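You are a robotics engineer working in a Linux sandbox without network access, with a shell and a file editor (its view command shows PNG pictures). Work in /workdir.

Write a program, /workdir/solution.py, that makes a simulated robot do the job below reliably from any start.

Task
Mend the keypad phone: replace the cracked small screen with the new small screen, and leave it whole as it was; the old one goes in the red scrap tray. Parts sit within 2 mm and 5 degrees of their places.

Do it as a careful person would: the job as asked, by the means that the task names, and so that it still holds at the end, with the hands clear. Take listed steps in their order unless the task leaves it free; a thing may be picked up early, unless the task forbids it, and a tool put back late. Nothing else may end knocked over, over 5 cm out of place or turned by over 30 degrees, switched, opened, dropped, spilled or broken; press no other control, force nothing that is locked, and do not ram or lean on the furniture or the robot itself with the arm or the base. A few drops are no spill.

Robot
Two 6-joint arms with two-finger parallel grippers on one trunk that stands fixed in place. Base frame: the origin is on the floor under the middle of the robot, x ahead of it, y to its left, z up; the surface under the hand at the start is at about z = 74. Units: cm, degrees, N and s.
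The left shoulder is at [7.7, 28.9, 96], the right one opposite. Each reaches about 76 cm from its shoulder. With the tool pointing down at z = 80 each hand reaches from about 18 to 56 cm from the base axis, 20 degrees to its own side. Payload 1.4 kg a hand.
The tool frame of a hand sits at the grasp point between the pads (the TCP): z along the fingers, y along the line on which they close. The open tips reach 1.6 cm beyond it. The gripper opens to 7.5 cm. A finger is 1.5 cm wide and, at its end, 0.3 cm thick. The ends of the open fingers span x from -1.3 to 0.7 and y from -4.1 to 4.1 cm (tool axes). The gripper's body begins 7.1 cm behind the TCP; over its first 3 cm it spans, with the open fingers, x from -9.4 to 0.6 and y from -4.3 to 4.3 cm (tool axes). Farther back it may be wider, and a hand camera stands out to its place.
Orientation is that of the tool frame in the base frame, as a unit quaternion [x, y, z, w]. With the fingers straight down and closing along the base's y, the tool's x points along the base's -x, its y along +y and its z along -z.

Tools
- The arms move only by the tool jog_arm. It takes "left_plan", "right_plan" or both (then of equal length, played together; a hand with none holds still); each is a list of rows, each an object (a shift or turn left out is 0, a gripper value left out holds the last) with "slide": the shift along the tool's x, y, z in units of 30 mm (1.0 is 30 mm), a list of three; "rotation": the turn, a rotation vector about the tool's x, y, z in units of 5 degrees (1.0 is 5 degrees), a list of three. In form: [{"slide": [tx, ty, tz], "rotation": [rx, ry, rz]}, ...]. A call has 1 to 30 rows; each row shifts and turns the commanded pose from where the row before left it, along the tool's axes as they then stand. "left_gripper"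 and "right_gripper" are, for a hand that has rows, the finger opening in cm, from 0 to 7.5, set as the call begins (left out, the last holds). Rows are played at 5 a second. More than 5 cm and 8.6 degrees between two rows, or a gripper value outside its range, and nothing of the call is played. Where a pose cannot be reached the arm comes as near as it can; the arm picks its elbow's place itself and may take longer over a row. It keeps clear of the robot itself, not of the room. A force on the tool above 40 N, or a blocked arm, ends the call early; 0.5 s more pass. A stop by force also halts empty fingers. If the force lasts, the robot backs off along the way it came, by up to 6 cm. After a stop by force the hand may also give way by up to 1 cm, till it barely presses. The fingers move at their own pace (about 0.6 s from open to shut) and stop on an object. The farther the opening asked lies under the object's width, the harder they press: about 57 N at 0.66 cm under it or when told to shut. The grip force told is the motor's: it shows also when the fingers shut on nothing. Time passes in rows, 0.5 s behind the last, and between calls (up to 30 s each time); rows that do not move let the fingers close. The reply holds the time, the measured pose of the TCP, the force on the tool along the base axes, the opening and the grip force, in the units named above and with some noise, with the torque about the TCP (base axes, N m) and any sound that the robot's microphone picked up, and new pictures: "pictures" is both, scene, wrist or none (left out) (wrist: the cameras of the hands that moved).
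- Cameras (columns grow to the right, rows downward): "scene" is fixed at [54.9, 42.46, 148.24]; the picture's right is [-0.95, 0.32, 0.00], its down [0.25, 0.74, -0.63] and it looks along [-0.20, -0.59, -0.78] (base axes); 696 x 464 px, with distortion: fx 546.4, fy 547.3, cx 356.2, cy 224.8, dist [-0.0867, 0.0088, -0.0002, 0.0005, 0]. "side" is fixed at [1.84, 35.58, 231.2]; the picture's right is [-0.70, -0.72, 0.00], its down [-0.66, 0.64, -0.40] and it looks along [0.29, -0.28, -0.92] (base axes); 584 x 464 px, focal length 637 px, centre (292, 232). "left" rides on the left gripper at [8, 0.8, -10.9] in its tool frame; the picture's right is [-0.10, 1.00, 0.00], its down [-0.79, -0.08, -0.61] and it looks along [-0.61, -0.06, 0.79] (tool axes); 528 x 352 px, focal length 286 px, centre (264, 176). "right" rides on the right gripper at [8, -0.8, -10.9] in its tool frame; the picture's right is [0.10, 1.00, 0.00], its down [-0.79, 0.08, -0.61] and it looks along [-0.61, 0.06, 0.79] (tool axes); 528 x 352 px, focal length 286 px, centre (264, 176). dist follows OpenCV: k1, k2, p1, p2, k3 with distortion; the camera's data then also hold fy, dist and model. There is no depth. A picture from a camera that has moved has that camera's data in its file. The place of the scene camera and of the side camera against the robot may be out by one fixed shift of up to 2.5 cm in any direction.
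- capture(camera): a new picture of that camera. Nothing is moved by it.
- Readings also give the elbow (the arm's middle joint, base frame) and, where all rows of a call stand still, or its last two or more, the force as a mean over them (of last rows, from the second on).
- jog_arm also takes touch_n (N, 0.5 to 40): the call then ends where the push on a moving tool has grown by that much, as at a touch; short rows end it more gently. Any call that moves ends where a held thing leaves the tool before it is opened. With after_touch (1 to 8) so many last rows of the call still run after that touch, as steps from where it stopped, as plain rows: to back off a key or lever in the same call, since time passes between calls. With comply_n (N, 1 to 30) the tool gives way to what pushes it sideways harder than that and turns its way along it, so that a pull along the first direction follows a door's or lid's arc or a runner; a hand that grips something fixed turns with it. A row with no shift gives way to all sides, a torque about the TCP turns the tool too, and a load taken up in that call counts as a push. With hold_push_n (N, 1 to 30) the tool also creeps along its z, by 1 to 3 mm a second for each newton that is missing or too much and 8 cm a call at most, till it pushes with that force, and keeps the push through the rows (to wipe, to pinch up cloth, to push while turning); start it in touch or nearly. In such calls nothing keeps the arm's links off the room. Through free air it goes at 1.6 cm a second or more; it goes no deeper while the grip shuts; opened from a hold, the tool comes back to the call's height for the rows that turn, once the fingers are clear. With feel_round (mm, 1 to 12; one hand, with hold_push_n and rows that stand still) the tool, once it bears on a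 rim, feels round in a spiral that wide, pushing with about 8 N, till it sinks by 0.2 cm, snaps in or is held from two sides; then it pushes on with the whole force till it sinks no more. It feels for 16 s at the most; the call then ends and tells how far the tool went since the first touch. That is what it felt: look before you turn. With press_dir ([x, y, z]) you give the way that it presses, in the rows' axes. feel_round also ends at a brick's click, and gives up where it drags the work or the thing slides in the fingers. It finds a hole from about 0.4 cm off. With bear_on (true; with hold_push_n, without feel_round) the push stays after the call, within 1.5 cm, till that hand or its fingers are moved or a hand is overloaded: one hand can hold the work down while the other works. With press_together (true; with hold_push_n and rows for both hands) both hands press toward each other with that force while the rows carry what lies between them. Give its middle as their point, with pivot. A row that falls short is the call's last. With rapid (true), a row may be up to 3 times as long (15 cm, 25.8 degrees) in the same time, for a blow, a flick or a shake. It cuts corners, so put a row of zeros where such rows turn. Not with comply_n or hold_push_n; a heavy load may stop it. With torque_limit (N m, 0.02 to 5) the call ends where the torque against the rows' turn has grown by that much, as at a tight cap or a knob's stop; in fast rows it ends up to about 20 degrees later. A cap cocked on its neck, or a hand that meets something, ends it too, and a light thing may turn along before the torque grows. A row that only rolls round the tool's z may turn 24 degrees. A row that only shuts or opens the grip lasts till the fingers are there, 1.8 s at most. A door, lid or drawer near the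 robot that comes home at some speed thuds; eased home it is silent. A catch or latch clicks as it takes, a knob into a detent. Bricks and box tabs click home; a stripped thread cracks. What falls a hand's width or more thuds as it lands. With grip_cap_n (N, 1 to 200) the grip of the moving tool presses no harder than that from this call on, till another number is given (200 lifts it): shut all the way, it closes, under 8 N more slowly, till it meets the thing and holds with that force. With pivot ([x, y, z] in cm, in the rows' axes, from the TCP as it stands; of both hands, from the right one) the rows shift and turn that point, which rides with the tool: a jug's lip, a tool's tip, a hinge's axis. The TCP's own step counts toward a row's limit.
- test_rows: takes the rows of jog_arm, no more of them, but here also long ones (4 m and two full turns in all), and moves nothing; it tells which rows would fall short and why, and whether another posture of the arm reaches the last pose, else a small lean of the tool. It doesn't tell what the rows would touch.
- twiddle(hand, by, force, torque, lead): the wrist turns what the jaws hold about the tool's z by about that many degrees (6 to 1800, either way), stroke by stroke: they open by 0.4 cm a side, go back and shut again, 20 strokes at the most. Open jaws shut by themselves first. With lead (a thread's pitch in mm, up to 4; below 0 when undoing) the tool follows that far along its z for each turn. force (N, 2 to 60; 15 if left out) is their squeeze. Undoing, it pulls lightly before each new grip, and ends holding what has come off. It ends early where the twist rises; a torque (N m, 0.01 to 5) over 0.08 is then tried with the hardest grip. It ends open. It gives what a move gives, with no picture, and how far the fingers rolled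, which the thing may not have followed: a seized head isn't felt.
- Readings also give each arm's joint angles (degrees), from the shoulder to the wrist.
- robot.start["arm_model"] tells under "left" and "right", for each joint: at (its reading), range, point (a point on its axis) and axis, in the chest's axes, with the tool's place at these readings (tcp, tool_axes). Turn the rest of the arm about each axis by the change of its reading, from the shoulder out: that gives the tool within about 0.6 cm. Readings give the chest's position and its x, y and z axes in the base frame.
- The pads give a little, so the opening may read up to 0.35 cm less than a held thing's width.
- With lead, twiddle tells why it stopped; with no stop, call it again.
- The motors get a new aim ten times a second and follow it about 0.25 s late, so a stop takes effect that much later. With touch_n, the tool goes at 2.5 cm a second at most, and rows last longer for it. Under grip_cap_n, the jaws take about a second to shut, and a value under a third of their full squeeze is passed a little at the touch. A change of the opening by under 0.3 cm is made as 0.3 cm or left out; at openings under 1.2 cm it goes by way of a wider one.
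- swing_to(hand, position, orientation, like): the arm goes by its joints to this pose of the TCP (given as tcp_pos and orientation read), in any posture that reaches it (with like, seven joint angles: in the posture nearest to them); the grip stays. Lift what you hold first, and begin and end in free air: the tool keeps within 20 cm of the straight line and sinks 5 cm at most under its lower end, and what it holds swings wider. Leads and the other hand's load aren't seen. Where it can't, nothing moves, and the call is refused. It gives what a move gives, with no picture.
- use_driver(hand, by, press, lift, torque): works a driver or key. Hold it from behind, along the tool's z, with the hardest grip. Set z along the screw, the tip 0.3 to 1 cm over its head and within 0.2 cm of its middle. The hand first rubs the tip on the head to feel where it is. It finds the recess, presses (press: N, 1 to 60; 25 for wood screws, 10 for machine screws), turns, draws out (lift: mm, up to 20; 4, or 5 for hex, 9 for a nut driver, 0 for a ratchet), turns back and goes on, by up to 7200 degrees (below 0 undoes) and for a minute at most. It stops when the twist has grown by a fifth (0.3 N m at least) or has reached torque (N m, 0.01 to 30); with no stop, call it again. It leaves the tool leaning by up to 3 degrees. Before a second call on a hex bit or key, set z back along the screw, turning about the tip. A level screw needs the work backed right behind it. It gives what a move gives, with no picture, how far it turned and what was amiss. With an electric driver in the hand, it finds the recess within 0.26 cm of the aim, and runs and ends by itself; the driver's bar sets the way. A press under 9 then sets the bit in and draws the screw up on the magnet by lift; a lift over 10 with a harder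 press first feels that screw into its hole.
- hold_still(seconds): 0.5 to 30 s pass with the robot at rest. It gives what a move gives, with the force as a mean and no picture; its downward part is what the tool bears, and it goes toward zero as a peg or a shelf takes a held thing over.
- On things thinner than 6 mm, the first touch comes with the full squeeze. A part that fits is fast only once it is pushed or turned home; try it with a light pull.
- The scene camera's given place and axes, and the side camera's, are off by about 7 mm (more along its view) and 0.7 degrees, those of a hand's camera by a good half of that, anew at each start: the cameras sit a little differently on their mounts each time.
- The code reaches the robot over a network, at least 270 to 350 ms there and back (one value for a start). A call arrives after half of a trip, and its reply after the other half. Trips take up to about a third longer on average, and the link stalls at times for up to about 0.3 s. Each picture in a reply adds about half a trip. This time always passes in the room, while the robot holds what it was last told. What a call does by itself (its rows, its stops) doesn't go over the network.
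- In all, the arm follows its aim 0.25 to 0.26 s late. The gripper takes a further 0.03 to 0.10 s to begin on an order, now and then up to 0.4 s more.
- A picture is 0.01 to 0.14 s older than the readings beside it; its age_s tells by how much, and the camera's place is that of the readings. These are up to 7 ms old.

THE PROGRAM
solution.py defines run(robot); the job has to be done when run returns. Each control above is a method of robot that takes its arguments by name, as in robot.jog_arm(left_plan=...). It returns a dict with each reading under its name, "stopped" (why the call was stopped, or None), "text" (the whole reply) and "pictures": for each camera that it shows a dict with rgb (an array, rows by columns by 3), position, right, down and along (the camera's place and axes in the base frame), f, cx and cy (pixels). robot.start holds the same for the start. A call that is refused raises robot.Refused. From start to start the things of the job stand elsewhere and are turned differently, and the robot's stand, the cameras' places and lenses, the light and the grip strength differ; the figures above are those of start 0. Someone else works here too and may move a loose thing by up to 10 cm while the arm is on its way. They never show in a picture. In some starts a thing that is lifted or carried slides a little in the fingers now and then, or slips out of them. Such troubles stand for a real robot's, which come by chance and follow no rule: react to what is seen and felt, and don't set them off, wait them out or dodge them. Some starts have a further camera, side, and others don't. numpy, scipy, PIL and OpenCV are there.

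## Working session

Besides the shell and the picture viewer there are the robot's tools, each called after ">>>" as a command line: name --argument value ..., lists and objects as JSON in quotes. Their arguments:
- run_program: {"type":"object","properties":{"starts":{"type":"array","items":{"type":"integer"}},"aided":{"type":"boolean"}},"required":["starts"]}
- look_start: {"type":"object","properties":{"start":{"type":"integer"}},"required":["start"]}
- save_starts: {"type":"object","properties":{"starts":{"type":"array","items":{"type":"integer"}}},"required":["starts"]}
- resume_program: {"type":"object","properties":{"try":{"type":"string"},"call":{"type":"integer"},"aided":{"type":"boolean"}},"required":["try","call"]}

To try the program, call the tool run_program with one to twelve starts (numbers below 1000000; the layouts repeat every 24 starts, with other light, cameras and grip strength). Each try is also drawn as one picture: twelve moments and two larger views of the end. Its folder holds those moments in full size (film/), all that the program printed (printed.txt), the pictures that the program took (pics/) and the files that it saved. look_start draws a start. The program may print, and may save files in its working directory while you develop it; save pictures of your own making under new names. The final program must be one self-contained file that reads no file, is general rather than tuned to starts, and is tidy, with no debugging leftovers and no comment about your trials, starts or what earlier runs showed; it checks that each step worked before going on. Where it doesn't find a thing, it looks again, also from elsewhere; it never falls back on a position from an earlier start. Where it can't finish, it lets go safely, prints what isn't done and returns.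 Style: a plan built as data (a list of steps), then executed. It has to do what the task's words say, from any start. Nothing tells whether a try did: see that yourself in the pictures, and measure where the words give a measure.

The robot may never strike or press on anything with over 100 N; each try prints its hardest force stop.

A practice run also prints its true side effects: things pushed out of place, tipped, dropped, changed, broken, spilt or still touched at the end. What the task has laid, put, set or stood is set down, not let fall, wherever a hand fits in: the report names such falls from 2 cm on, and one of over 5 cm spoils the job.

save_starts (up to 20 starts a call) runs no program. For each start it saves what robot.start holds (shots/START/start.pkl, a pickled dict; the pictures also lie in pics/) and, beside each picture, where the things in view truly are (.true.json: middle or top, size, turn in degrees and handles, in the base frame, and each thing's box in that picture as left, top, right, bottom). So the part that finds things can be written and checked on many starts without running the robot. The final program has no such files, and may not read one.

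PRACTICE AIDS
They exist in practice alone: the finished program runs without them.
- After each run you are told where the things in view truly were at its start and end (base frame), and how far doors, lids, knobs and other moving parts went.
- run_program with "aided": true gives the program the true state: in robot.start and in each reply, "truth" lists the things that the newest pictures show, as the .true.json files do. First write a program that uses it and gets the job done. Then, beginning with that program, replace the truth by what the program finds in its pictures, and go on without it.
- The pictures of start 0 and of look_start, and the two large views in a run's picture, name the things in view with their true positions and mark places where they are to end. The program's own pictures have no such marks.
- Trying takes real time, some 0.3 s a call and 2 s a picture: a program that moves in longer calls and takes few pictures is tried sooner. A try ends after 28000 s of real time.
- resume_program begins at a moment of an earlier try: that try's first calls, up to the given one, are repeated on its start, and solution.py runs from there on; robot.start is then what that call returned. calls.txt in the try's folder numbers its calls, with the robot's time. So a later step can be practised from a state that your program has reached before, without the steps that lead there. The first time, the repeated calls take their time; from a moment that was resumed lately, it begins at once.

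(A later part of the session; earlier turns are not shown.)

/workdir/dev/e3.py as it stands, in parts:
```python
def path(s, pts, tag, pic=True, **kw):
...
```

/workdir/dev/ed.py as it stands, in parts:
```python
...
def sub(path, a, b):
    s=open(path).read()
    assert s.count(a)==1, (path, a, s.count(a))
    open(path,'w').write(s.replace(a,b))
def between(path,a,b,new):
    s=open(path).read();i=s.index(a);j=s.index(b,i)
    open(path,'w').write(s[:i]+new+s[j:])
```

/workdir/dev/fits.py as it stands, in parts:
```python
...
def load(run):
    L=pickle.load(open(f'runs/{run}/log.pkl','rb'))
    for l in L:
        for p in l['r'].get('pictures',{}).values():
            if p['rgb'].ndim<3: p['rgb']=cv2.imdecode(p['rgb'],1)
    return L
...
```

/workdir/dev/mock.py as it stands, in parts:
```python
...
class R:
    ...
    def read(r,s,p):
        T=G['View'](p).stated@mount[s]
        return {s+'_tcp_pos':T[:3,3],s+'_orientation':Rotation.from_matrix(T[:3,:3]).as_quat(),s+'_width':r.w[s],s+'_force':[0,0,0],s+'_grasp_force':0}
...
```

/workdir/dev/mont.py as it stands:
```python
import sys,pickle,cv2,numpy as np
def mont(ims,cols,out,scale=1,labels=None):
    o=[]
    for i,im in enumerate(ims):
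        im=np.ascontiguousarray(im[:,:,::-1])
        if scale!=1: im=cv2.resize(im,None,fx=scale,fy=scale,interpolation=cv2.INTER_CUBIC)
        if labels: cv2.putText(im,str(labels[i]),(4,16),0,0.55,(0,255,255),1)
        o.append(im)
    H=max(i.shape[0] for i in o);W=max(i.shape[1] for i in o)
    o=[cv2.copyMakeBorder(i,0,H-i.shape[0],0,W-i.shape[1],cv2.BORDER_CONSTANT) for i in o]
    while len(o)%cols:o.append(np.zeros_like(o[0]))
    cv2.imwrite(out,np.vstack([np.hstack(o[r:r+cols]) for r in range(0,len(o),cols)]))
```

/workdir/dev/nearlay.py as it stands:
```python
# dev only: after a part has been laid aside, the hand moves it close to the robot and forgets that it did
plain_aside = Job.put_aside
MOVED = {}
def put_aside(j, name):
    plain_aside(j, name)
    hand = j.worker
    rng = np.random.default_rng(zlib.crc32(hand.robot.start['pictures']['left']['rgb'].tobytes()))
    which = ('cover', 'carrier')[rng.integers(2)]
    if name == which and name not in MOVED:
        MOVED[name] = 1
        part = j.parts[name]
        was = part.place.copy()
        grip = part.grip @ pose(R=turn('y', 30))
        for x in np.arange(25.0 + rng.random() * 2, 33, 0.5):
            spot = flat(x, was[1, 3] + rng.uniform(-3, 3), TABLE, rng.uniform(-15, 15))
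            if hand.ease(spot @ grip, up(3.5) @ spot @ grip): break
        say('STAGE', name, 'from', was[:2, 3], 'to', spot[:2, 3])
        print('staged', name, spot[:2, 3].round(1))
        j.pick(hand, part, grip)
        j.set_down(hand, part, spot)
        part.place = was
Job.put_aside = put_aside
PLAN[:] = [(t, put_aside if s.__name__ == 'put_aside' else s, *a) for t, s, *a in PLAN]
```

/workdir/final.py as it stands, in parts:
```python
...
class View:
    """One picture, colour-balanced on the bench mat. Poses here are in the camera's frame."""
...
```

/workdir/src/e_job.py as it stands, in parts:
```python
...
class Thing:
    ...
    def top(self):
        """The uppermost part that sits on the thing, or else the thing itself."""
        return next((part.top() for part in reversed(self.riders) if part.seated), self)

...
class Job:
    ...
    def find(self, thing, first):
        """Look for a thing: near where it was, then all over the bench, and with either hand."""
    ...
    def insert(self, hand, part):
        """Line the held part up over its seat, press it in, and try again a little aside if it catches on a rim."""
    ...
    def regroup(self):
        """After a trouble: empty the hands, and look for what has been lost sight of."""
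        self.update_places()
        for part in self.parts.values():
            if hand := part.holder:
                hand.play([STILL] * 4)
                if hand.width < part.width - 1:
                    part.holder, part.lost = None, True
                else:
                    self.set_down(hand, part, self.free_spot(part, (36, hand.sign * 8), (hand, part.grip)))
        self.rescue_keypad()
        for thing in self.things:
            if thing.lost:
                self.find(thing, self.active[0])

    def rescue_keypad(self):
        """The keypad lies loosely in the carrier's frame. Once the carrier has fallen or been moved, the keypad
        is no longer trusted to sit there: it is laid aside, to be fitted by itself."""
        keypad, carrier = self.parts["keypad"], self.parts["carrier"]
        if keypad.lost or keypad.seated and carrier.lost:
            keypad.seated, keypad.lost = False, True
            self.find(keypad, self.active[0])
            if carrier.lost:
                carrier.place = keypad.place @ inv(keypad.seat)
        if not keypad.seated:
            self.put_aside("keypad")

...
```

>>> run_program --starts '[16,17,18,19,20,21,22,23]' --aided true

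```text
start 16: the program ran to its end; ended at 408 s after 267 calls; force stops 0; side effects: none; picture: runs/046_start16/film.png
truly, at the start (base frame, cm): new small screen middle [56.2, 22.8, 75.3], turned -76.0 degrees; steel carrier middle [51.0, 4.0, 76.9], turned -90.0 degrees; keypad middle [48.4, 4.0, 77.4], turned -90.0 degrees; keypad phone body middle [51.0, 4.0, 76.3], turned -90.0 degrees; blue phone cover middle [51.0, 4.0, 77.0], turned -90.0 degrees; cracked small screen middle [53.6, 4.0, 76.8], turned -90.0 degrees; red scrap tray top [48.7, -14.0, 74.4], turned -79.0 degrees; red scrap tray middle [48.7, -14.0, 74.5], turned -79.0 degrees; phone clamp middle [51.0, 4.0, 75.2], turned -90.0 degrees; blue parts tray middle [56.2, 22.8, 74.5], turned -76.0 degrees
truly, at the end (base frame, cm): new small screen middle [53.6, 4.0, 76.8], turned -90.0 degrees; steel carrier middle [51.0, 4.0, 76.9], turned -90.0 degrees; keypad middle [48.4, 4.0, 77.4], turned -90.0 degrees; keypad phone body middle [51.0, 4.0, 76.3], turned -90.0 degrees; blue phone cover middle [51.0, 4.0, 77.0], turned -90.0 degrees; cracked small screen middle [48.8, -14.1, 74.6], turned -69.0 degrees; red scrap tray top [48.7, -14.0, 74.4], turned -79.0 degrees; red scrap tray middle [48.7, -14.0, 74.5], turned -79.0 degrees; blue parts tray middle [56.2, 22.8, 74.5], turned -76.0 degrees; phone clamp middle [51.0, 4.0, 75.2], turned -90.0 degrees
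staged cover [26.2 13.1]
put the cover back: the cover is not where it was
The phone is mended.

start 17: the program ran to its end; ended at 1733 s after 701 calls; force stops 0; side effects: none; picture: runs/046_start17/film.png
truly, at the start (base frame, cm): new small screen middle [46.9, 26.3, 75.3], turned -124.0 degrees; steel carrier middle [51.0, 9.0, 76.9], turned -90.0 degrees; keypad middle [48.4, 9.0, 77.4], turned -90.0 degrees; keypad phone body middle [51.0, 9.0, 76.3], turned -90.0 degrees; blue phone cover middle [51.0, 9.0, 77.0], turned -90.0 degrees; cracked small screen middle [53.6, 9.0, 76.8], turned -90.0 degrees; red scrap tray top [46.9, -6.9, 74.4], turned -67.0 degrees; blue parts tray middle [46.9, 26.3, 74.5], turned -124.0 degrees; red scrap tray middle [46.9, -6.9, 74.5], turned -67.0 degrees; phone clamp middle [51.0, 9.0, 75.2], turned -90.0 degrees
truly, at the end (base frame, cm): new small screen middle [53.6, 9.0, 76.8], turned -90.0 degrees; steel carrier middle [51.0, 9.0, 76.9], turned -90.0 degrees; keypad middle [48.4, 9.0, 77.4], turned -90.0 degrees; keypad phone body middle [51.0, 9.0, 76.3], turned -90.0 degrees; blue phone cover middle [19.6, 14.5, 74.5], turned -101.0 degrees; cracked small screen middle [46.9, -7.1, 74.6], turned -135.0 degrees; red scrap tray top [46.9, -6.9, 74.4], turned -67.0 degrees; blue parts tray middle [46.9, 26.3, 74.5], turned -124.0 degrees; red scrap tray middle [46.9, -6.9, 74.5], turned -67.0 degrees; phone clamp middle [51.0, 9.0, 75.2], turned -90.0 degrees
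staged cover [25.9 12.2]
put the cover back: the cover is not where it was
put the cover back: the cover is not where it was
put the cover back: the cover is not to be seen
put the cover back: the cover is not to be seen
put the cover back: the cover is not to be seen
put the cover back: the cover is not to be seen
put the cover back: the cover is not to be seen
put the cover back: the cover is not to be seen
Not done: put the cover back; press the cover home; see that the cracked screen is still in the scrap tray

start 18: the program ran to its end; ended at 396 s after 261 calls; force stops 0; side effects: none; picture: runs/046_start18/film.png
truly, at the start (base frame, cm): new small screen middle [47.8, 19.2, 75.3], turned -91.0 degrees; steel carrier middle [51.0, -6.0, 76.9], turned -90.0 degrees; keypad middle [48.4, -6.0, 77.4], turned -90.0 degrees; keypad phone body middle [51.0, -6.0, 76.3], turned -90.0 degrees; blue phone cover middle [51.0, -6.0, 77.0], turned -90.0 degrees; cracked small screen middle [53.6, -6.0, 76.8], turned -90.0 degrees; red scrap tray top [46.3, -24.1, 74.4], turned -92.0 degrees; blue parts tray middle [47.8, 19.2, 74.5], turned -91.0 degrees; red scrap tray middle [46.3, -24.1, 74.5], turned -92.0 degrees; phone clamp middle [51.0, -6.0, 75.2], turned -90.0 degrees
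truly, at the end (base frame, cm): new small screen middle [53.6, -6.0, 76.8], turned -90.0 degrees; steel carrier middle [51.0, -6.0, 76.9], turned -90.0 degrees; keypad middle [48.4, -6.0, 77.4], turned -90.0 degrees; keypad phone body middle [51.0, -6.0, 76.3], turned -90.0 degrees; blue phone cover middle [51.0, -6.0, 77.0], turned -90.0 degrees; cracked small screen middle [46.3, -24.2, 74.6], turned -82.0 degrees; red scrap tray top [46.3, -24.1, 74.4], turned -92.0 degrees; red scrap tray middle [46.3, -24.1, 74.5], turned -92.0 degrees; blue parts tray middle [47.8, 19.2, 74.5], turned -91.0 degrees; phone clamp middle [51.0, -6.0, 75.2], turned -90.0 degrees
staged cover [ 25.6 -15.3]
put the cover back: the cover is not where it was
The phone is mended.

start 19: the program ran to its end; ended at 404 s after 252 calls; force stops 0; side effects: none; picture: runs/046_start19/film.png
truly, at the start (base frame, cm): new small screen middle [44.9, 39.1, 75.3], turned -118.0 degrees; steel carrier middle [51.0, 14.0, 76.9], turned -90.0 degrees; keypad middle [48.4, 14.0, 77.4], turned -90.0 degrees; keypad phone body middle [51.0, 14.0, 76.3], turned -90.0 degrees; blue phone cover middle [51.0, 14.0, 77.0], turned -90.0 degrees; cracked small screen middle [53.6, 14.0, 76.8], turned -90.0 degrees; red scrap tray top [54.5, -3.9, 74.4], turned -82.0 degrees; blue parts tray middle [44.9, 39.1, 74.5], turned -118.0 degrees; phone clamp middle [51.0, 14.0, 75.2], turned -90.0 degrees; red scrap tray middle [54.5, -3.9, 74.5], turned -82.0 degrees; keypad phone leaflet middle [78.1, 21.2, 87.3], turned -88.0 degrees
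truly, at the end (base frame, cm): new small screen middle [53.6, 14.0, 76.8], turned -90.0 degrees; steel carrier middle [24.7, 5.1, 74.4], turned -79.0 degrees; keypad middle [22.2, 4.6, 74.9], turned -79.0 degrees; keypad phone body middle [51.0, 14.0, 76.3], turned -90.0 degrees; blue phone cover middle [34.9, 14.7, 74.5], turned -90.0 degrees; cracked small screen middle [54.5, -4.1, 74.6], turned -65.0 degrees; red scrap tray top [54.5, -3.9, 74.4], turned -82.0 degrees; blue parts tray middle [44.9, 39.1, 74.5], turned -118.0 degrees; phone clamp middle [51.0, 14.0, 75.2], turned -90.0 degrees; red scrap tray middle [54.5, -3.9, 74.5], turned -82.0 degrees
staged carrier [25.4  4.3]
put the carrier back: the carrier is not where it was
put the carrier back: the keypad is not where it was
put the carrier back: the keypad is not where it was
put the carrier back: the keypad is not where it was
put the carrier back: the keypad is not where it was
put the carrier back: the keypad is not where it was
put the carrier back: the keypad is not where it was
put the carrier back: the keypad is not where it was
Not done: put the carrier back; put the keypad back if it has come off the carrier; put the cover back; press the cover home; see that the cracked screen is still in the scrap tray

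start 20: the program ran to its end; ended at 398 s after 261 calls; force stops 0; side effects: none; picture: runs/046_start20/film.png
truly, at the start (base frame, cm): new small screen middle [43.9, 15.8, 75.3], turned -73.0 degrees; steel carrier middle [51.0, -6.0, 76.9], turned -90.0 degrees; keypad middle [48.4, -6.0, 77.4], turned -90.0 degrees; keypad phone body middle [51.0, -6.0, 76.3], turned -90.0 degrees; blue phone cover middle [51.0, -6.0, 77.0], turned -90.0 degrees; cracked small screen middle [53.6, -6.0, 76.8], turned -90.0 degrees; red scrap tray top [48.6, -31.1, 74.4], turned -62.0 degrees; red scrap tray middle [48.6, -31.1, 74.5], turned -62.0 degrees; phone clamp middle [51.0, -6.0, 75.2], turned -90.0 degrees; blue parts tray middle [43.9, 15.8, 74.5], turned -73.0 degrees
truly, at the end (base frame, cm): new small screen middle [53.6, -6.0, 76.8], turned -90.0 degrees; steel carrier middle [51.0, -6.0, 76.9], turned -90.0 degrees; keypad middle [48.4, -6.0, 77.4], turned -90.0 degrees; keypad phone body middle [51.0, -6.0, 76.3], turned -90.0 degrees; blue phone cover middle [51.0, -6.0, 77.0], turned -90.0 degrees; cracked small screen middle [48.6, -31.2, 74.6], turned -90.0 degrees; red scrap tray top [48.6, -31.1, 74.4], turned -62.0 degrees; blue parts tray middle [43.9, 15.8, 74.5], turned -73.0 degrees; red scrap tray middle [48.6, -31.1, 74.5], turned -62.0 degrees; phone clamp middle [51.0, -6.0, 75.2], turned -90.0 degrees
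staged cover [ 26.3 -10.9]
put the cover back: the cover is not where it was
The phone is mended.

start 21: the program ran to its end; ended at 402 s after 240 calls; force stops 0; side effects: none; picture: runs/046_start21/film.png
truly, at the start (base frame, cm): new small screen middle [47.5, 23.8, 75.3], turned -72.0 degrees; steel carrier middle [51.0, 4.0, 76.9], turned -90.0 degrees; keypad middle [48.4, 4.0, 77.4], turned -90.0 degrees; keypad phone body middle [51.0, 4.0, 76.3], turned -90.0 degrees; blue phone cover middle [51.0, 4.0, 77.0], turned -90.0 degrees; cracked small screen middle [53.6, 4.0, 76.8], turned -90.0 degrees; red scrap tray top [51.9, -21.3, 74.4], turned -76.0 degrees; blue parts tray middle [47.5, 23.8, 74.5], turned -72.0 degrees; red scrap tray middle [51.9, -21.3, 74.5], turned -76.0 degrees; phone clamp middle [51.0, 4.0, 75.2], turned -90.0 degrees
truly, at the end (base frame, cm): new small screen middle [53.6, 4.0, 76.8], turned -89.0 degrees; steel carrier middle [24.9, 9.5, 74.4], turned -76.0 degrees; keypad middle [22.3, 8.8, 74.9], turned -76.0 degrees; keypad phone body middle [51.0, 4.0, 76.3], turned -90.0 degrees; blue phone cover middle [35.7, 14.9, 74.5], turned -91.0 degrees; cracked small screen middle [52.0, -21.5, 74.6], turned -79.0 degrees; red scrap tray top [51.9, -21.3, 74.4], turned -76.0 degrees; blue parts tray middle [47.5, 23.8, 74.5], turned -72.0 degrees; red scrap tray middle [51.9, -21.3, 74.5], turned -76.0 degrees; phone clamp middle [51.0, 4.0, 75.2], turned -90.0 degrees
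staged carrier [25.   8.4]
put the carrier back: the carrier is not where it was
put the carrier back: the keypad is not where it was
put the carrier back: the keypad is not where it was
put the carrier back: the keypad is not where it was
put the carrier back: the keypad is not where it was
put the carrier back: the keypad is not where it was
put the carrier back: the keypad is not where it was
put the carrier back: the keypad is not where it was
Not done: put the carrier back; put the keypad back if it has come off the carrier; put the cover back; press the cover home; see that the cracked screen is still in the scrap tray

start 22: the program ran to its end; ended at 426 s after 283 calls; force stops 0; side effects: none; picture: runs/046_start22/film.png
truly, at the start (base frame, cm): new small screen middle [50.6, 20.0, 75.3], turned -123.0 degrees; steel carrier middle [51.0, -6.0, 76.9], turned -90.0 degrees; keypad middle [48.4, -6.0, 77.4], turned -90.0 degrees; keypad phone body middle [51.0, -6.0, 76.3], turned -90.0 degrees; blue phone cover middle [51.0, -6.0, 77.0], turned -90.0 degrees; cracked small screen middle [53.6, -6.0, 76.8], turned -90.0 degrees; red scrap tray top [52.0, -25.3, 74.4], turned -91.0 degrees; red scrap tray middle [52.0, -25.3, 74.5], turned -91.0 degrees; phone clamp middle [51.0, -6.0, 75.2], turned -90.0 degrees; blue parts tray middle [50.6, 20.0, 74.5], turned -123.0 degrees
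truly, at the end (base frame, cm): new small screen middle [53.6, -6.0, 76.8], turned -90.0 degrees; steel carrier middle [51.0, -6.0, 76.9], turned -90.0 degrees; keypad middle [48.4, -6.0, 77.4], turned -90.0 degrees; keypad phone body middle [51.0, -6.0, 76.3], turned -90.0 degrees; blue phone cover middle [51.0, -6.0, 77.0], turned -90.0 degrees; cracked small screen middle [52.2, -25.3, 74.6], turned -84.0 degrees; red scrap tray top [52.0, -25.3, 74.4], turned -91.0 degrees; blue parts tray middle [50.6, 20.0, 74.5], turned -123.0 degrees; red scrap tray middle [52.0, -25.3, 74.5], turned -91.0 degrees; phone clamp middle [51.0, -6.0, 75.2], turned -90.0 degrees
staged cover [ 25.9 -14.3]
put the cover back: the cover is not where it was
The phone is mended.

start 23: the program ran to its end; ended at 491 s after 337 calls; force stops 0; side effects: none; picture: runs/046_start23/film.png
truly, at the start (base frame, cm): new small screen middle [48.8, 19.7, 75.3], turned -64.0 degrees; steel carrier middle [51.0, 4.0, 76.9], turned -90.0 degrees; keypad middle [48.4, 4.0, 77.4], turned -90.0 degrees; keypad phone body middle [51.0, 4.0, 76.3], turned -90.0 degrees; blue phone cover middle [51.0, 4.0, 77.0], turned -90.0 degrees; cracked small screen middle [53.6, 4.0, 76.8], turned -90.0 degrees; red scrap tray top [48.9, -16.8, 74.4], turned -118.0 degrees; red scrap tray middle [48.9, -16.8, 74.5], turned -118.0 degrees; blue parts tray middle [48.8, 19.7, 74.5], turned -64.0 degrees; phone clamp middle [51.0, 4.0, 75.2], turned -90.0 degrees
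truly, at the end (base frame, cm): new small screen middle [53.6, 4.0, 76.8], turned -90.0 degrees; steel carrier middle [51.0, 4.0, 76.9], turned -90.0 degrees; keypad middle [48.4, 4.0, 77.4], turned -90.0 degrees; keypad phone body middle [51.0, 4.0, 76.3], turned -90.0 degrees; blue phone cover middle [51.0, 4.0, 77.0], turned -90.0 degrees; cracked small screen middle [48.7, -16.9, 74.6], turned -76.0 degrees; red scrap tray top [48.9, -16.8, 74.4], turned -118.0 degrees; blue parts tray middle [48.8, 19.7, 74.5], turned -64.0 degrees; red scrap tray middle [48.9, -16.8, 74.5], turned -118.0 degrees; phone clamp middle [51.0, 4.0, 75.2], turned -90.0 degrees
staged carrier [27.   3.6]
put the carrier back: the carrier is not where it was
The phone is mended.
```

```bash
cd /workdir && grep -n "is not where" runs/046_start19/trace.txt | head -3; awk '/carrier is not where/{f=1} f{print; n++} n>45{exit}' runs/046_start19/trace.txt | cut -c1-200; echo; awk '/carrier is not where/{f=1} f{print; n++} n>30{exit}' runs/046_start21/trace.txt | cut -c1-200
```

```text
137:#165 !!TROUBLE the carrier is not where it was
151:#177 !!TROUBLE the keypad is not where it was
165:#189 !!TROUBLE the keypad is not where it was
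#165 !!TROUBLE the carrier is not where it was
#165 == find keypad left
#167 spot left keypad [23.    3.25 74.   12.  ]
#169 spot left keypad [22.5  4.  75.2 12. ]
#169 see keypad 1.00 tip [  0.49  -0.64   6.32   9.98  15.64 -60.51] at [22.79  3.87 74.73  0.05  0.56 11.06] true [22.2, 4.6, 74.9] 11.0 0
#169   framed 1.00
#169 see keypad 1.00 tip [  0.54  -0.64   6.34   9.79  16.15 -60.67] at [22.81  3.85 74.72 -0.    0.   11.16] true [22.2, 4.6, 74.9] 11.0 0
#169 identify keypad True need 0.8
#169 == put_aside keypad
#171 free [35.75  7.25]
#173 free [35.75  7.25]
#173 == pick left keypad 
#175 see keypad 0.64 tip [ 0.02  0.1   3.78 -0.14 21.92  0.17] at [22.89  3.97 74.72 -0.    0.   10.85] true [22.2, 4.6, 74.9] 11.0 0
#177 see keypad 0.00 tip [ 0.05  0.03  1.04 -0.04 22.02  0.31] at [22.89  3.97 74.72 -0.    0.   10.85] true [22.2, 4.6, 74.9] 11.0 0
#177 !!TROUBLE the keypad is not where it was
#177 == find keypad left
#179 spot left keypad [22.5  4.  75.2 12. ]
#181 spot left keypad [23.   3.5 74.  12. ]
#181 see keypad 1.00 tip [  0.48  -0.4    5.92   9.67  16.31 -60.56] at [22.85  3.81 74.76  0.01  0.3  10.95] true [22.2, 4.6, 74.9] 11.0 0
#181   framed 1.00
#181 see keypad 1.00 tip [  0.5   -0.4    5.92   9.54  16.55 -60.64] at [22.87  3.79 74.76  0.    0.   10.98] true [22.2, 4.6, 74.9] 11.0 0
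#181 identify keypad True need 0.8
#181 == put_aside keypad
#183 free [36.   20.75]
#185 free [36.5   7.25]
#185 == pick left keypad 
#187 see keypad 0.56 tip [-0.04 -0.27  3.62 -0.28 21.72 -0.24] at [22.88  3.92 74.76 -0.    0.   10.99] true [22.2, 4.6, 74.9] 11.0 0
#189 see keypad 0.00 tip [ 0.01 -0.1   1.21  0.04 21.92  0.06] at [22.88  3.92 74.76 -0.    0.   10.99] true [22.2, 4.6, 74.9] 11.0 0
#189 !!TROUBLE the keypad is not where it was
#189 == find keypad left
#191 spot left keypad [22.75  3.75 74.   12.  ]
#193 spot left keypad [23.25  3.5  74.    6.  ]
#193 see keypad 1.00 tip [  0.18   0.14   6.02   9.81  16.47 -60.65] at [22.91  3.75 74.79  0.1   0.03 10.88] true [22.2, 4.6, 74.9] 11.0 0
#193   framed 1.00
#193 see keypad 1.00 tip [  0.18   0.14   6.01   9.85  16.5  -60.66] at [22.92  3.73 74.8   0.    0.   10.89] true [22.2, 4.6, 74.9] 11.0 0
#193 identify keypad True need 0.8
#193 == put_aside keypad
#195 free [36.   20.75]
#197 free [34.75  7.  ]
#197 == pick left keypad 
#199 see keypad 0.68 tip [ 0.09 -0.2   3.62 -0.23 21.85  0.06] at [22.95  3.87 74.8  -0.    0.   10.87] true [22.2, 4.6, 74.9] 11.0 0
#201 see keypad 0.00 tip [ 0.06 -0.06  1.14 -0.25 21.85  0.17] at [22.95  3.87 74.8  -0.    0.   10.87] true [22.2, 4.6, 74.9] 11.0 0
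#201 !!TROUBLE the keypad is not where it was
#201 == find keypad left
#203 spot left keypad [22.75  3.75 74.   12.  ]
#205 spot left keypad [22.75  3.75 75.2  12.  ]

#165 !!TROUBLE the carrier is not where it was
#165 == find keypad left
#167 spot left keypad [23.  7. 74. 18.]
#169 spot left keypad [22.75  7.25 74.   18.  ]
#169 see keypad 1.00 tip [  0.53  -0.75   6.26  11.12  15.98 -64.18] at [22.57  7.61 74.49 -0.72  0.46 14.7 ] true [22.3, 8.8, 74.9] 14.0 0
#169   framed 1.00
#169 see keypad 1.00 tip [  0.59  -0.7    6.23  10.36  16.18 -64.46] at [22.53  7.7  74.48 -0.    0.   14.84] true [22.3, 8.8, 74.9] 14.0 0
#169 identify keypad True need 0.8
#169 == put_aside keypad
#171 free [36.75 20.75]
#173 free [37.5  7. ]
#173 == pick left keypad 
#175 see keypad 0.56 tip [ 0.15 -0.23  3.63  0.22 21.84 -0.08] at [22.52  7.92 74.48 -0.    0.   14.67] true [22.3, 8.8, 74.9] 14.0 0
#177 see keypad 0.00 tip [-0.06  0.05  1.12  0.1  21.74 -0.11] at [22.52  7.92 74.48 -0.    0.   14.67] true [22.3, 8.8, 74.9] 14.0 0
#177 !!TROUBLE the keypad is not where it was
#177 == find keypad left
#179 spot left keypad [22.25  8.   75.2  12.  ]
#181 spot left keypad [22.25  8.   75.2  18.  ]
#181 see keypad 1.00 tip [  0.38  -0.27   5.96  10.76  15.73 -63.83] at [22.55  7.74 74.55 -0.15  0.62 14.64] true [22.3, 8.8, 74.9] 14.0 0
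#181   framed 1.00
#181 see keypad 1.00 tip [  0.44  -0.26   5.97  10.4   16.22 -64.05] at [22.57  7.75 74.54 -0.    0.   14.74] true [22.3, 8.8, 74.9] 14.0 0
#181 identify keypad True need 0.8
#181 == put_aside keypad
#183 free [36.25 20.5 ]
#185 free [35.5  7. ]
#185 == pick left keypad 
#187 see keypad 0.54 tip [-0.02 -0.09  3.63 -0.37 22.01 -0.47] at [22.57  7.75 74.54 -0.    0.   14.74] true [22.3, 8.8, 74.9] 14.0 0
#187 !!TROUBLE the keypad is not where it was
#187 == find keypad left
#189 spot left keypad [22.25  8.   75.2  12.  ]
#191 spot left keypad [22.75  7.5  74.   12.  ]
```

```bash
cd /workdir && awk '/cover is not where/{f=1} f{print; n++} n>60{exit}' runs/046_start17/trace.txt | cut -c1-200; cat dev/moved.py
```

```text
#165 !!TROUBLE the cover is not where it was
#165 == find cover left
#167 spot left cover [49.75 24.25 74.   60.  ]
#169 spot left cover [50.5  23.75 74.   60.  ]
#169 see cover 0.29 tip [ -1.36   4.77   8.58  -0.02  -0.34 -66.44] at [50.5  23.75 74.    0.    0.   60.  ] true [25.1, 12.9, 74.5] -10.0 0
#169 identify cover False need 0.8
#169 spot left cover [50.5  23.75 74.   60.  ]
#171 spot left cover [50.5 23.5 74.  60. ]
#171 see cover 0.24 tip [ -2.39   7.08  12.59  -0.08   0.13 -66.84] at [50.5 23.5 74.   0.   0.  60. ] true [25.1, 12.9, 74.5] -10.0 0
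#171 identify cover False need 0.8
#171 spot left cover [50.5 23.5 74.  60. ]
#173 spot left cover [50.25 23.5  74.   60.  ]
#173 see cover 0.21 tip [ -3.05   8.5   14.72  -0.02   0.09 -67.18] at [50.25 23.5  74.    0.    0.   60.  ] true [25.1, 12.9, 74.5] -10.0 0
#173 identify cover False need 0.65
#175 spot left cover [43.  28.5 75.2 60. ]
#177 spot left cover [43.25 28.5  75.2  60.  ]
#177 see cover 0.31 tip [ -1.88   4.16   8.67   0.25   0.3  -61.15] at [43.25 28.5  75.2   0.    0.   60.  ] true [25.1, 12.9, 74.5] -10.0 0
#177 identify cover False need 0.8
#177 spot left cover [43.25 28.5  75.2  60.  ]
#179 spot left cover [42.   28.25 76.5  60.  ]
#179 see cover 0.29 tip [ -2.58   5.76  11.15   0.13   0.24 -60.7 ] at [42.   28.25 76.5   0.    0.   60.  ] true [25.1, 12.9, 74.5] -10.0 0
#179 identify cover False need 0.8
#179 spot left cover [42.   28.25 76.5  60.  ]
#181 spot left cover [42.  28.5 76.5 60. ]
#181 identify cover False need 0.65
#183 spot left cover [44.75 19.25 77.5  72.  ]
#185 spot left cover [ 48.75  33.    74.   -66.  ]
#185 see cover 0.35 tip [  8.74 -12.48  12.41   0.14   0.05  51.18] at [ 48.75  33.    74.     0.     0.   -66.  ] true [25.1, 12.9, 74.5] -10.0 0
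#185 identify cover False need 0.8
#185 spot left cover [ 48.75  33.    74.   -66.  ]
#187 spot left cover [ 47.5  33.   74.  -72. ]
#187 see cover 0.06 tip [-0.92 -6.42 12.61  0.09  0.08 77.43] at [ 47.5  33.   74.    0.    0.  -72. ] true [25.1, 12.9, 74.5] -10.0 0
#187 identify cover False need 0.8
#187 spot left cover [ 47.5  33.   74.  -72. ]
#189 spot left cover [ 47.5  33.   74.  -72. ]
#189 see cover 0.07 tip [-1.58 -9.11 14.62  0.22  0.   77.8 ] at [ 47.5  33.   74.    0.    0.  -72. ] true [25.1, 12.9, 74.5] -10.0 0
#189 identify cover False need 0.65
#191 spot left cover [ 43.5   19.75  74.   -30.  ]
#193 spot left cover [40.5  21.75 76.5  -6.  ]
#193 see cover 0.05 tip [-0.72 -0.81  6.13 -0.24  0.2  -8.29] at [40.5  21.75 76.5   0.    0.   -6.  ] true [25.1, 12.9, 74.5] -10.0 0
#193 identify cover False need 0.8
#193 spot left cover [40.5  21.75 76.5  -6.  ]
#195 spot left cover [ 40.25  21.75  77.5  -12.  ]
#195 see cover 0.08 tip [-7.06 -0.15 11.56 -0.19 -0.11 -0.75] at [ 40.25  21.75  77.5    0.     0.   -12.  ] true [25.1, 12.9, 74.5] -10.0 0
#195 identify cover False need 0.8
#195 spot left cover [ 40.25  21.75  77.5  -12.  ]
#197 spot left cover [40.75 21.5  77.5   6.  ]
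#197 identify cover False need 0.65
#199 spot left cover None
#201 spot left cover [31.25 12.   74.   -6.  ]
#203 spot left cover [26.25 12.   74.   -6.  ]
#203 see cover 1.00 tip [  1.67   2.52   8.87   1.63   0.4  -27.78] at [26.28 11.9  73.82 -1.55  0.39 -7.96] true [25.1, 12.9, 74.5] -10.0 0
#203   framed 0.73
#203 identify cover False need 0.8
#203 spot left cover [26.25 12.   74.   -6.  ]
#205 spot left cover [26.25 12.5  74.   -6.  ]
#205 see cover 0.88 tip [ -2.19   0.52  15.16  10.23  20.79 -34.02] at [26.49 12.02 73.4  -5.61 -1.6  -7.48] true [25.1, 12.9, 74.5] -10.0 0
#205   framed 1.00
#205 identify cover True need 0.8
#207 free [36.    4.75]
#207 == pick left cover 
import sys,pickle
for run in sys.argv[2:]:
    L=pickle.load(open(f'runs/{run}/log.pkl','rb'))
    last={}
    for k,l in enumerate(L,1):
        for t in l['r'].get('truth',[]):
            if 'centre' in t and any(t['name'].startswith(w) for w in sys.argv[1].split(',')):
                v=(t['centre'],t['yaw']+90,t['tilt'])
                if last.get(t['name'],(None,0))[0]!=v: print(run,k,t['name'],v,'(last seen %s)'%last.get(t['name'],(0,0))[1])
                last[t['name']]=v,k
```

```bash
cd /workdir && python dev/fits.py 046_start19:175+177 0,352,0,528 2
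```

```text
(no output)
```

View /workdir/pics/a.png

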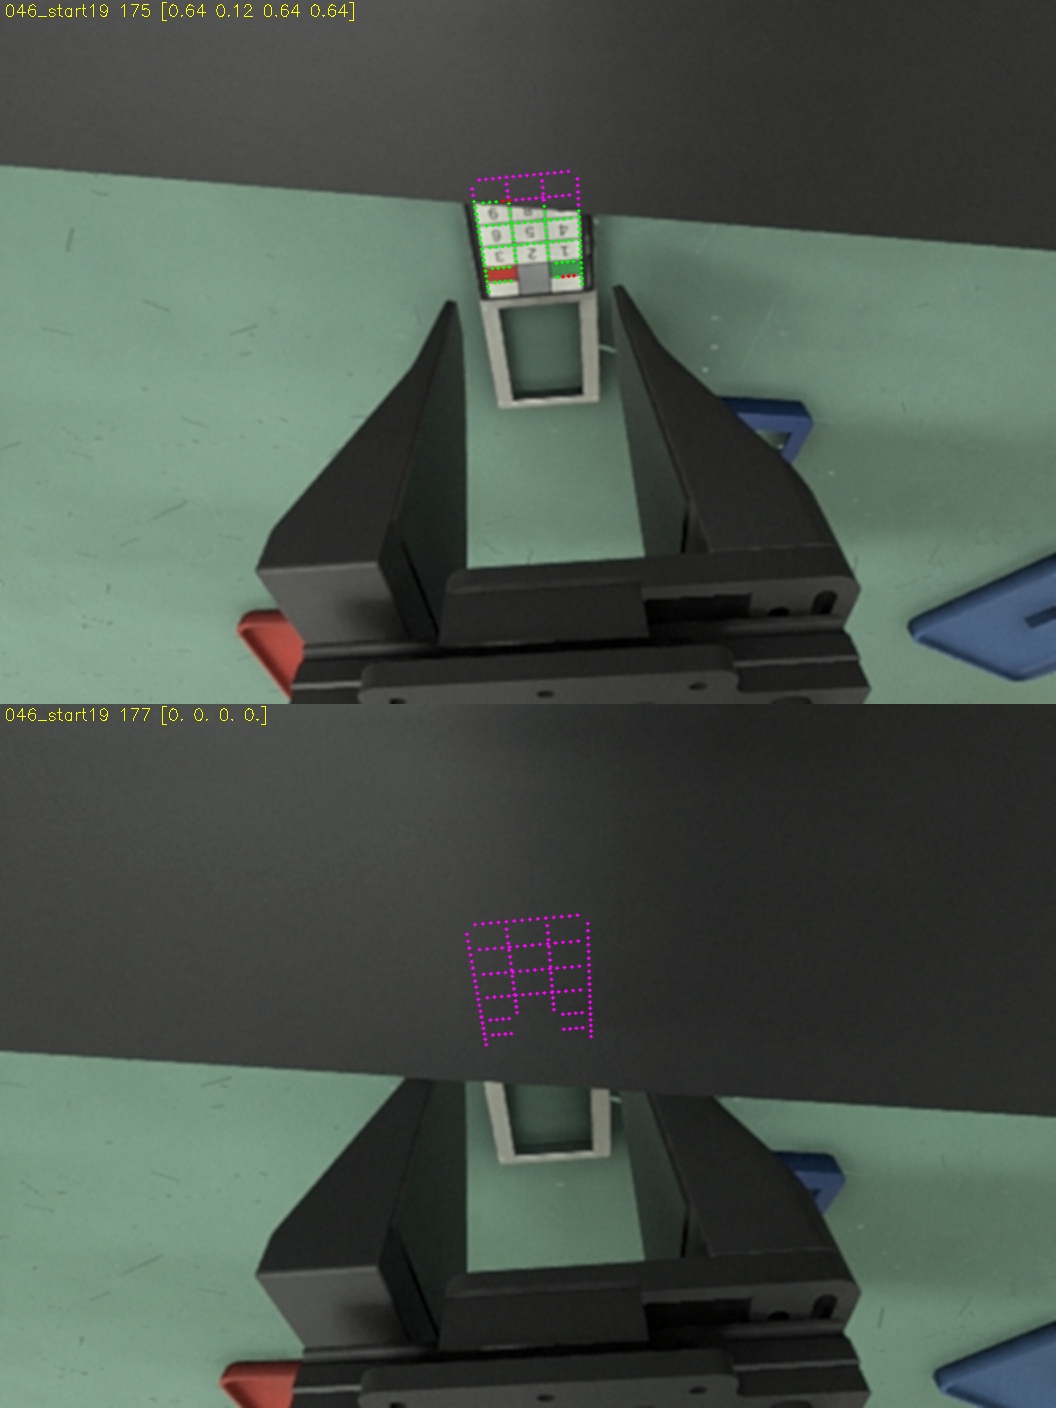

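```bash
cd /workdir && cat > dev/bodyedge.py <<'E'
import sys
sys.path.insert(0,'dev')
from fits import *
np.set_printoptions(precision=2,suppress=True,linewidth=200)
A=[];b=[]
for run,calls in (('046_start19',(175,177,187,189,199,201)),('046_start21',(175,177,187))):
    L=load(run);A=[];b=[]
    for c in calls:
        p=L[c-1]['r']['pictures']['left'];v=View(p)
        g=v.rgb[:,:,1]-0.5*(v.rgb[:,:,0]+v.rgb[:,:,2])
        rays=[]
        for x in (20,60,100,440,480,510):
            col=g[:,x]>8
            if col.any():
                y=np.argmax(col)
                rays.append(v.stated[:3,:3]@np.r_[(np.array([x,y])-v.centre)/v.f,1])
        n=np.linalg.svd(np.array(rays))[2][-1];n*=np.sign(n[0])
        print(run,c,'cam',v.stated[:3,3],'n',n,'tcp',L[c-2]['r']['left_tcp_pos'])
        A.append(n[[0,2]]);b.append(n@v.stated[:3,3]-n[1]*v.stated[1,3])
    print('corner',np.linalg.lstsq(np.array(A),np.array(b),rcond=None)[0])
E
python dev/bodyedge.py; cat dev/body.py | head -40; cat dev/near.py | head -40
```

```text
046_start19 175 cam [13.74  3.68 91.06] n [0.9  0.   0.43] tcp [22.17, 4.19, 80.37]
046_start19 177 cam [13.8   3.59 88.32] n [0.74 0.01 0.67] tcp [22.21, 4.13, 77.64]
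046_start19 187 cam [13.67  3.34 90.86] n [0.89 0.   0.45] tcp [22.14, 3.81, 80.24]
046_start19 189 cam [13.76  3.45 88.53] n [0.74 0.01 0.67] tcp [22.16, 3.99, 77.83]
046_start19 199 cam [13.87  3.4  90.95] n [0.91 0.   0.42] tcp [22.32, 3.92, 80.22]
046_start19 201 cam [13.83  3.47 88.46] n [0.75 0.01 0.66] tcp [22.26, 4.06, 77.75]
corner [16.32 85.62]
046_start21 175 cam [13.68  6.65 90.8 ] n [0.88 0.01 0.47] tcp [22.42, 7.57, 80.36]
046_start21 177 cam [13.44  6.85 88.25] n [0.67 0.02 0.74] tcp [22.17, 7.77, 77.83]
046_start21 187 cam [13.53  6.7  90.84] n [0.87 0.01 0.49] tcp [22.26, 7.5, 80.41]
corner [16.58 85.39]
import pickle,re,numpy as np,itertools
G={};exec(open('final.py').read(),G);globals().update(G)
np.set_printoptions(precision=1,suppress=True,linewidth=170)
out=pickle.load(open('runs/038_start0/body.pkl','rb'))
st=pickle.load(open('shots/0/start.pkl','rb'))
class R: start=st
h=Hand(R,'left')
for key,g in itertools.groupby(out,lambda o:o[:3]):
    s=''
    for lean,z,yaw,y,x,text in g:
        why=re.search(r'row \d+: (.*?);',text); why=why[1] if why else ''
        w={"the arm would meet the robot's body":'B','the arm would meet the other arm':'O'}.get(why,why[-14:])
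        mine=next((xx for xx in range(38,13,-1) if not h.ease(flat(xx,y,z,yaw)@pose(R=turn('y',lean)))),None)
        c=apply(flat(x or 0,y,z,yaw)@pose(R=turn('y',lean))@inv(TIP),CAMERA_BACK)
        s+=' %3s%s/%2s'%(x or '-',w[:6],mine or '-')+(' c(%4.1f %4.1f %5.1f)'%tuple(c) if w=='B' else ' '*19)
    print('%2d %4.1f %3d'%key,s)
import pickle,numpy as np
G={};exec(open('final.py').read(),G);globals().update(G)
st=pickle.load(open('shots/0/start.pkl','rb'))
class R: start=st
h=Hand(R,'left')
print('elbow for grips (0,22,-15,30) / view pitch at heights 7,9.2,13.2,15.2,18')
for y in (-10,-5,0,5,10,15,20,25,30):
    s='%3d '%y
    for x in (24,26,28,31,34,37,40):
        p=flat(x,y,74)
        e=[h.ease(p@flat(-.4,0,.3)@pose(R=turn('y',l)),up(3.5)@p@flat(-.4,0,.3)@pose(R=turn('y',l))) for l in (0,22,-15,30)]
        v=[h.viewpoint(p,k) for k in (7,9.2,13.2,15.2,18)]
        s+=' '.join('%3d'%k for k in e)+'/'+''.join('-' if k is None else str(int(tilt_of(k)//10)) for k in v)+' |'
    print(s)
```

```bash
cd /workdir && python - <<'E'
exec(open('dev/ed.py').read())
sub(J,'''                    part.holder, part.lost = None, True
''','''                    part.holder, part.lost, part.top().lost = None, True, True
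''')
between(J,'''    def rescue_keypad(self):''','''        if keypad.lost or keypad.seated''','''    def rescue_keypad(self):
        """The keypad lies loosely in the carrier's frame. If the carrier has fallen, or is not to be seen with the
        keypad in it, the keypad is no longer trusted to sit there: it is laid aside, to be fitted by itself."""
        keypad, carrier = self.parts["keypad"], self.parts["carrier"]
        if carrier.lost and keypad.seated and not keypad.lost:
            with suppress(Trouble):
                self.find(carrier, self.active[0])
''')
E
grep -n "def regroup" -A36 src/e_job.py; grep -l "carrier is not where" runs/0[23]*/printed.txt
sed -i "s/which = ('cover', 'carrier')\[rng.integers(2)\]/rng.integers(2); which = 'carrier'/" dev/nearlay.py; ./mk.sh dev/spy.py dev/nearlay.py
```

```text
396:    def regroup(self):
397-        """After a trouble: empty the hands, and look for what has been lost sight of."""
398-        self.update_places()
399-        for part in self.parts.values():
400-            if hand := part.holder:
401-                hand.play([STILL] * 4)
402-                if hand.width < part.width - 1:
403-                    part.holder, part.lost, part.top().lost = None, True, True
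404-                else:
405-                    self.set_down(hand, part, self.free_spot(part, (36, hand.sign * 8), (hand, part.grip)))
406-        self.rescue_keypad()
407-        for thing in self.things:
408-            if thing.lost:
409-                self.find(thing, self.active[0])
410-
411-    def rescue_keypad(self):
412-        """The keypad lies loosely in the carrier's frame. If the carrier has fallen, or is not to be seen with the
413-        keypad in it, the keypad is no longer trusted to sit there: it is laid aside, to be fitted by itself."""
414-        keypad, carrier = self.parts["keypad"], self.parts["carrier"]
415-        if carrier.lost and keypad.seated and not keypad.lost:
416-            with suppress(Trouble):
417-                self.find(carrier, self.active[0])
418-        if keypad.lost or keypad.seated and carrier.lost:
419-            keypad.seated, keypad.lost = False, True
420-            self.find(keypad, self.active[0])
421-            if carrier.lost:
422-                carrier.place = keypad.place @ inv(keypad.seat)
423-        if not keypad.seated:
424-            self.put_aside("keypad")
425-
426-    def retire(self):
427-        """Put down what is still held, and take both hands clear."""
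428-        for part in self.parts.values():
429-            if hand := part.holder:
430-                hand.play(hand.rows_to(up(-4) @ hand.tip(), 0.2) if hand.ease(up(-4) @ hand.tip()) else [], touch_n=4)
431-                hand.grip(part.width + 1.2)
432-        with suppress(Trouble):
```

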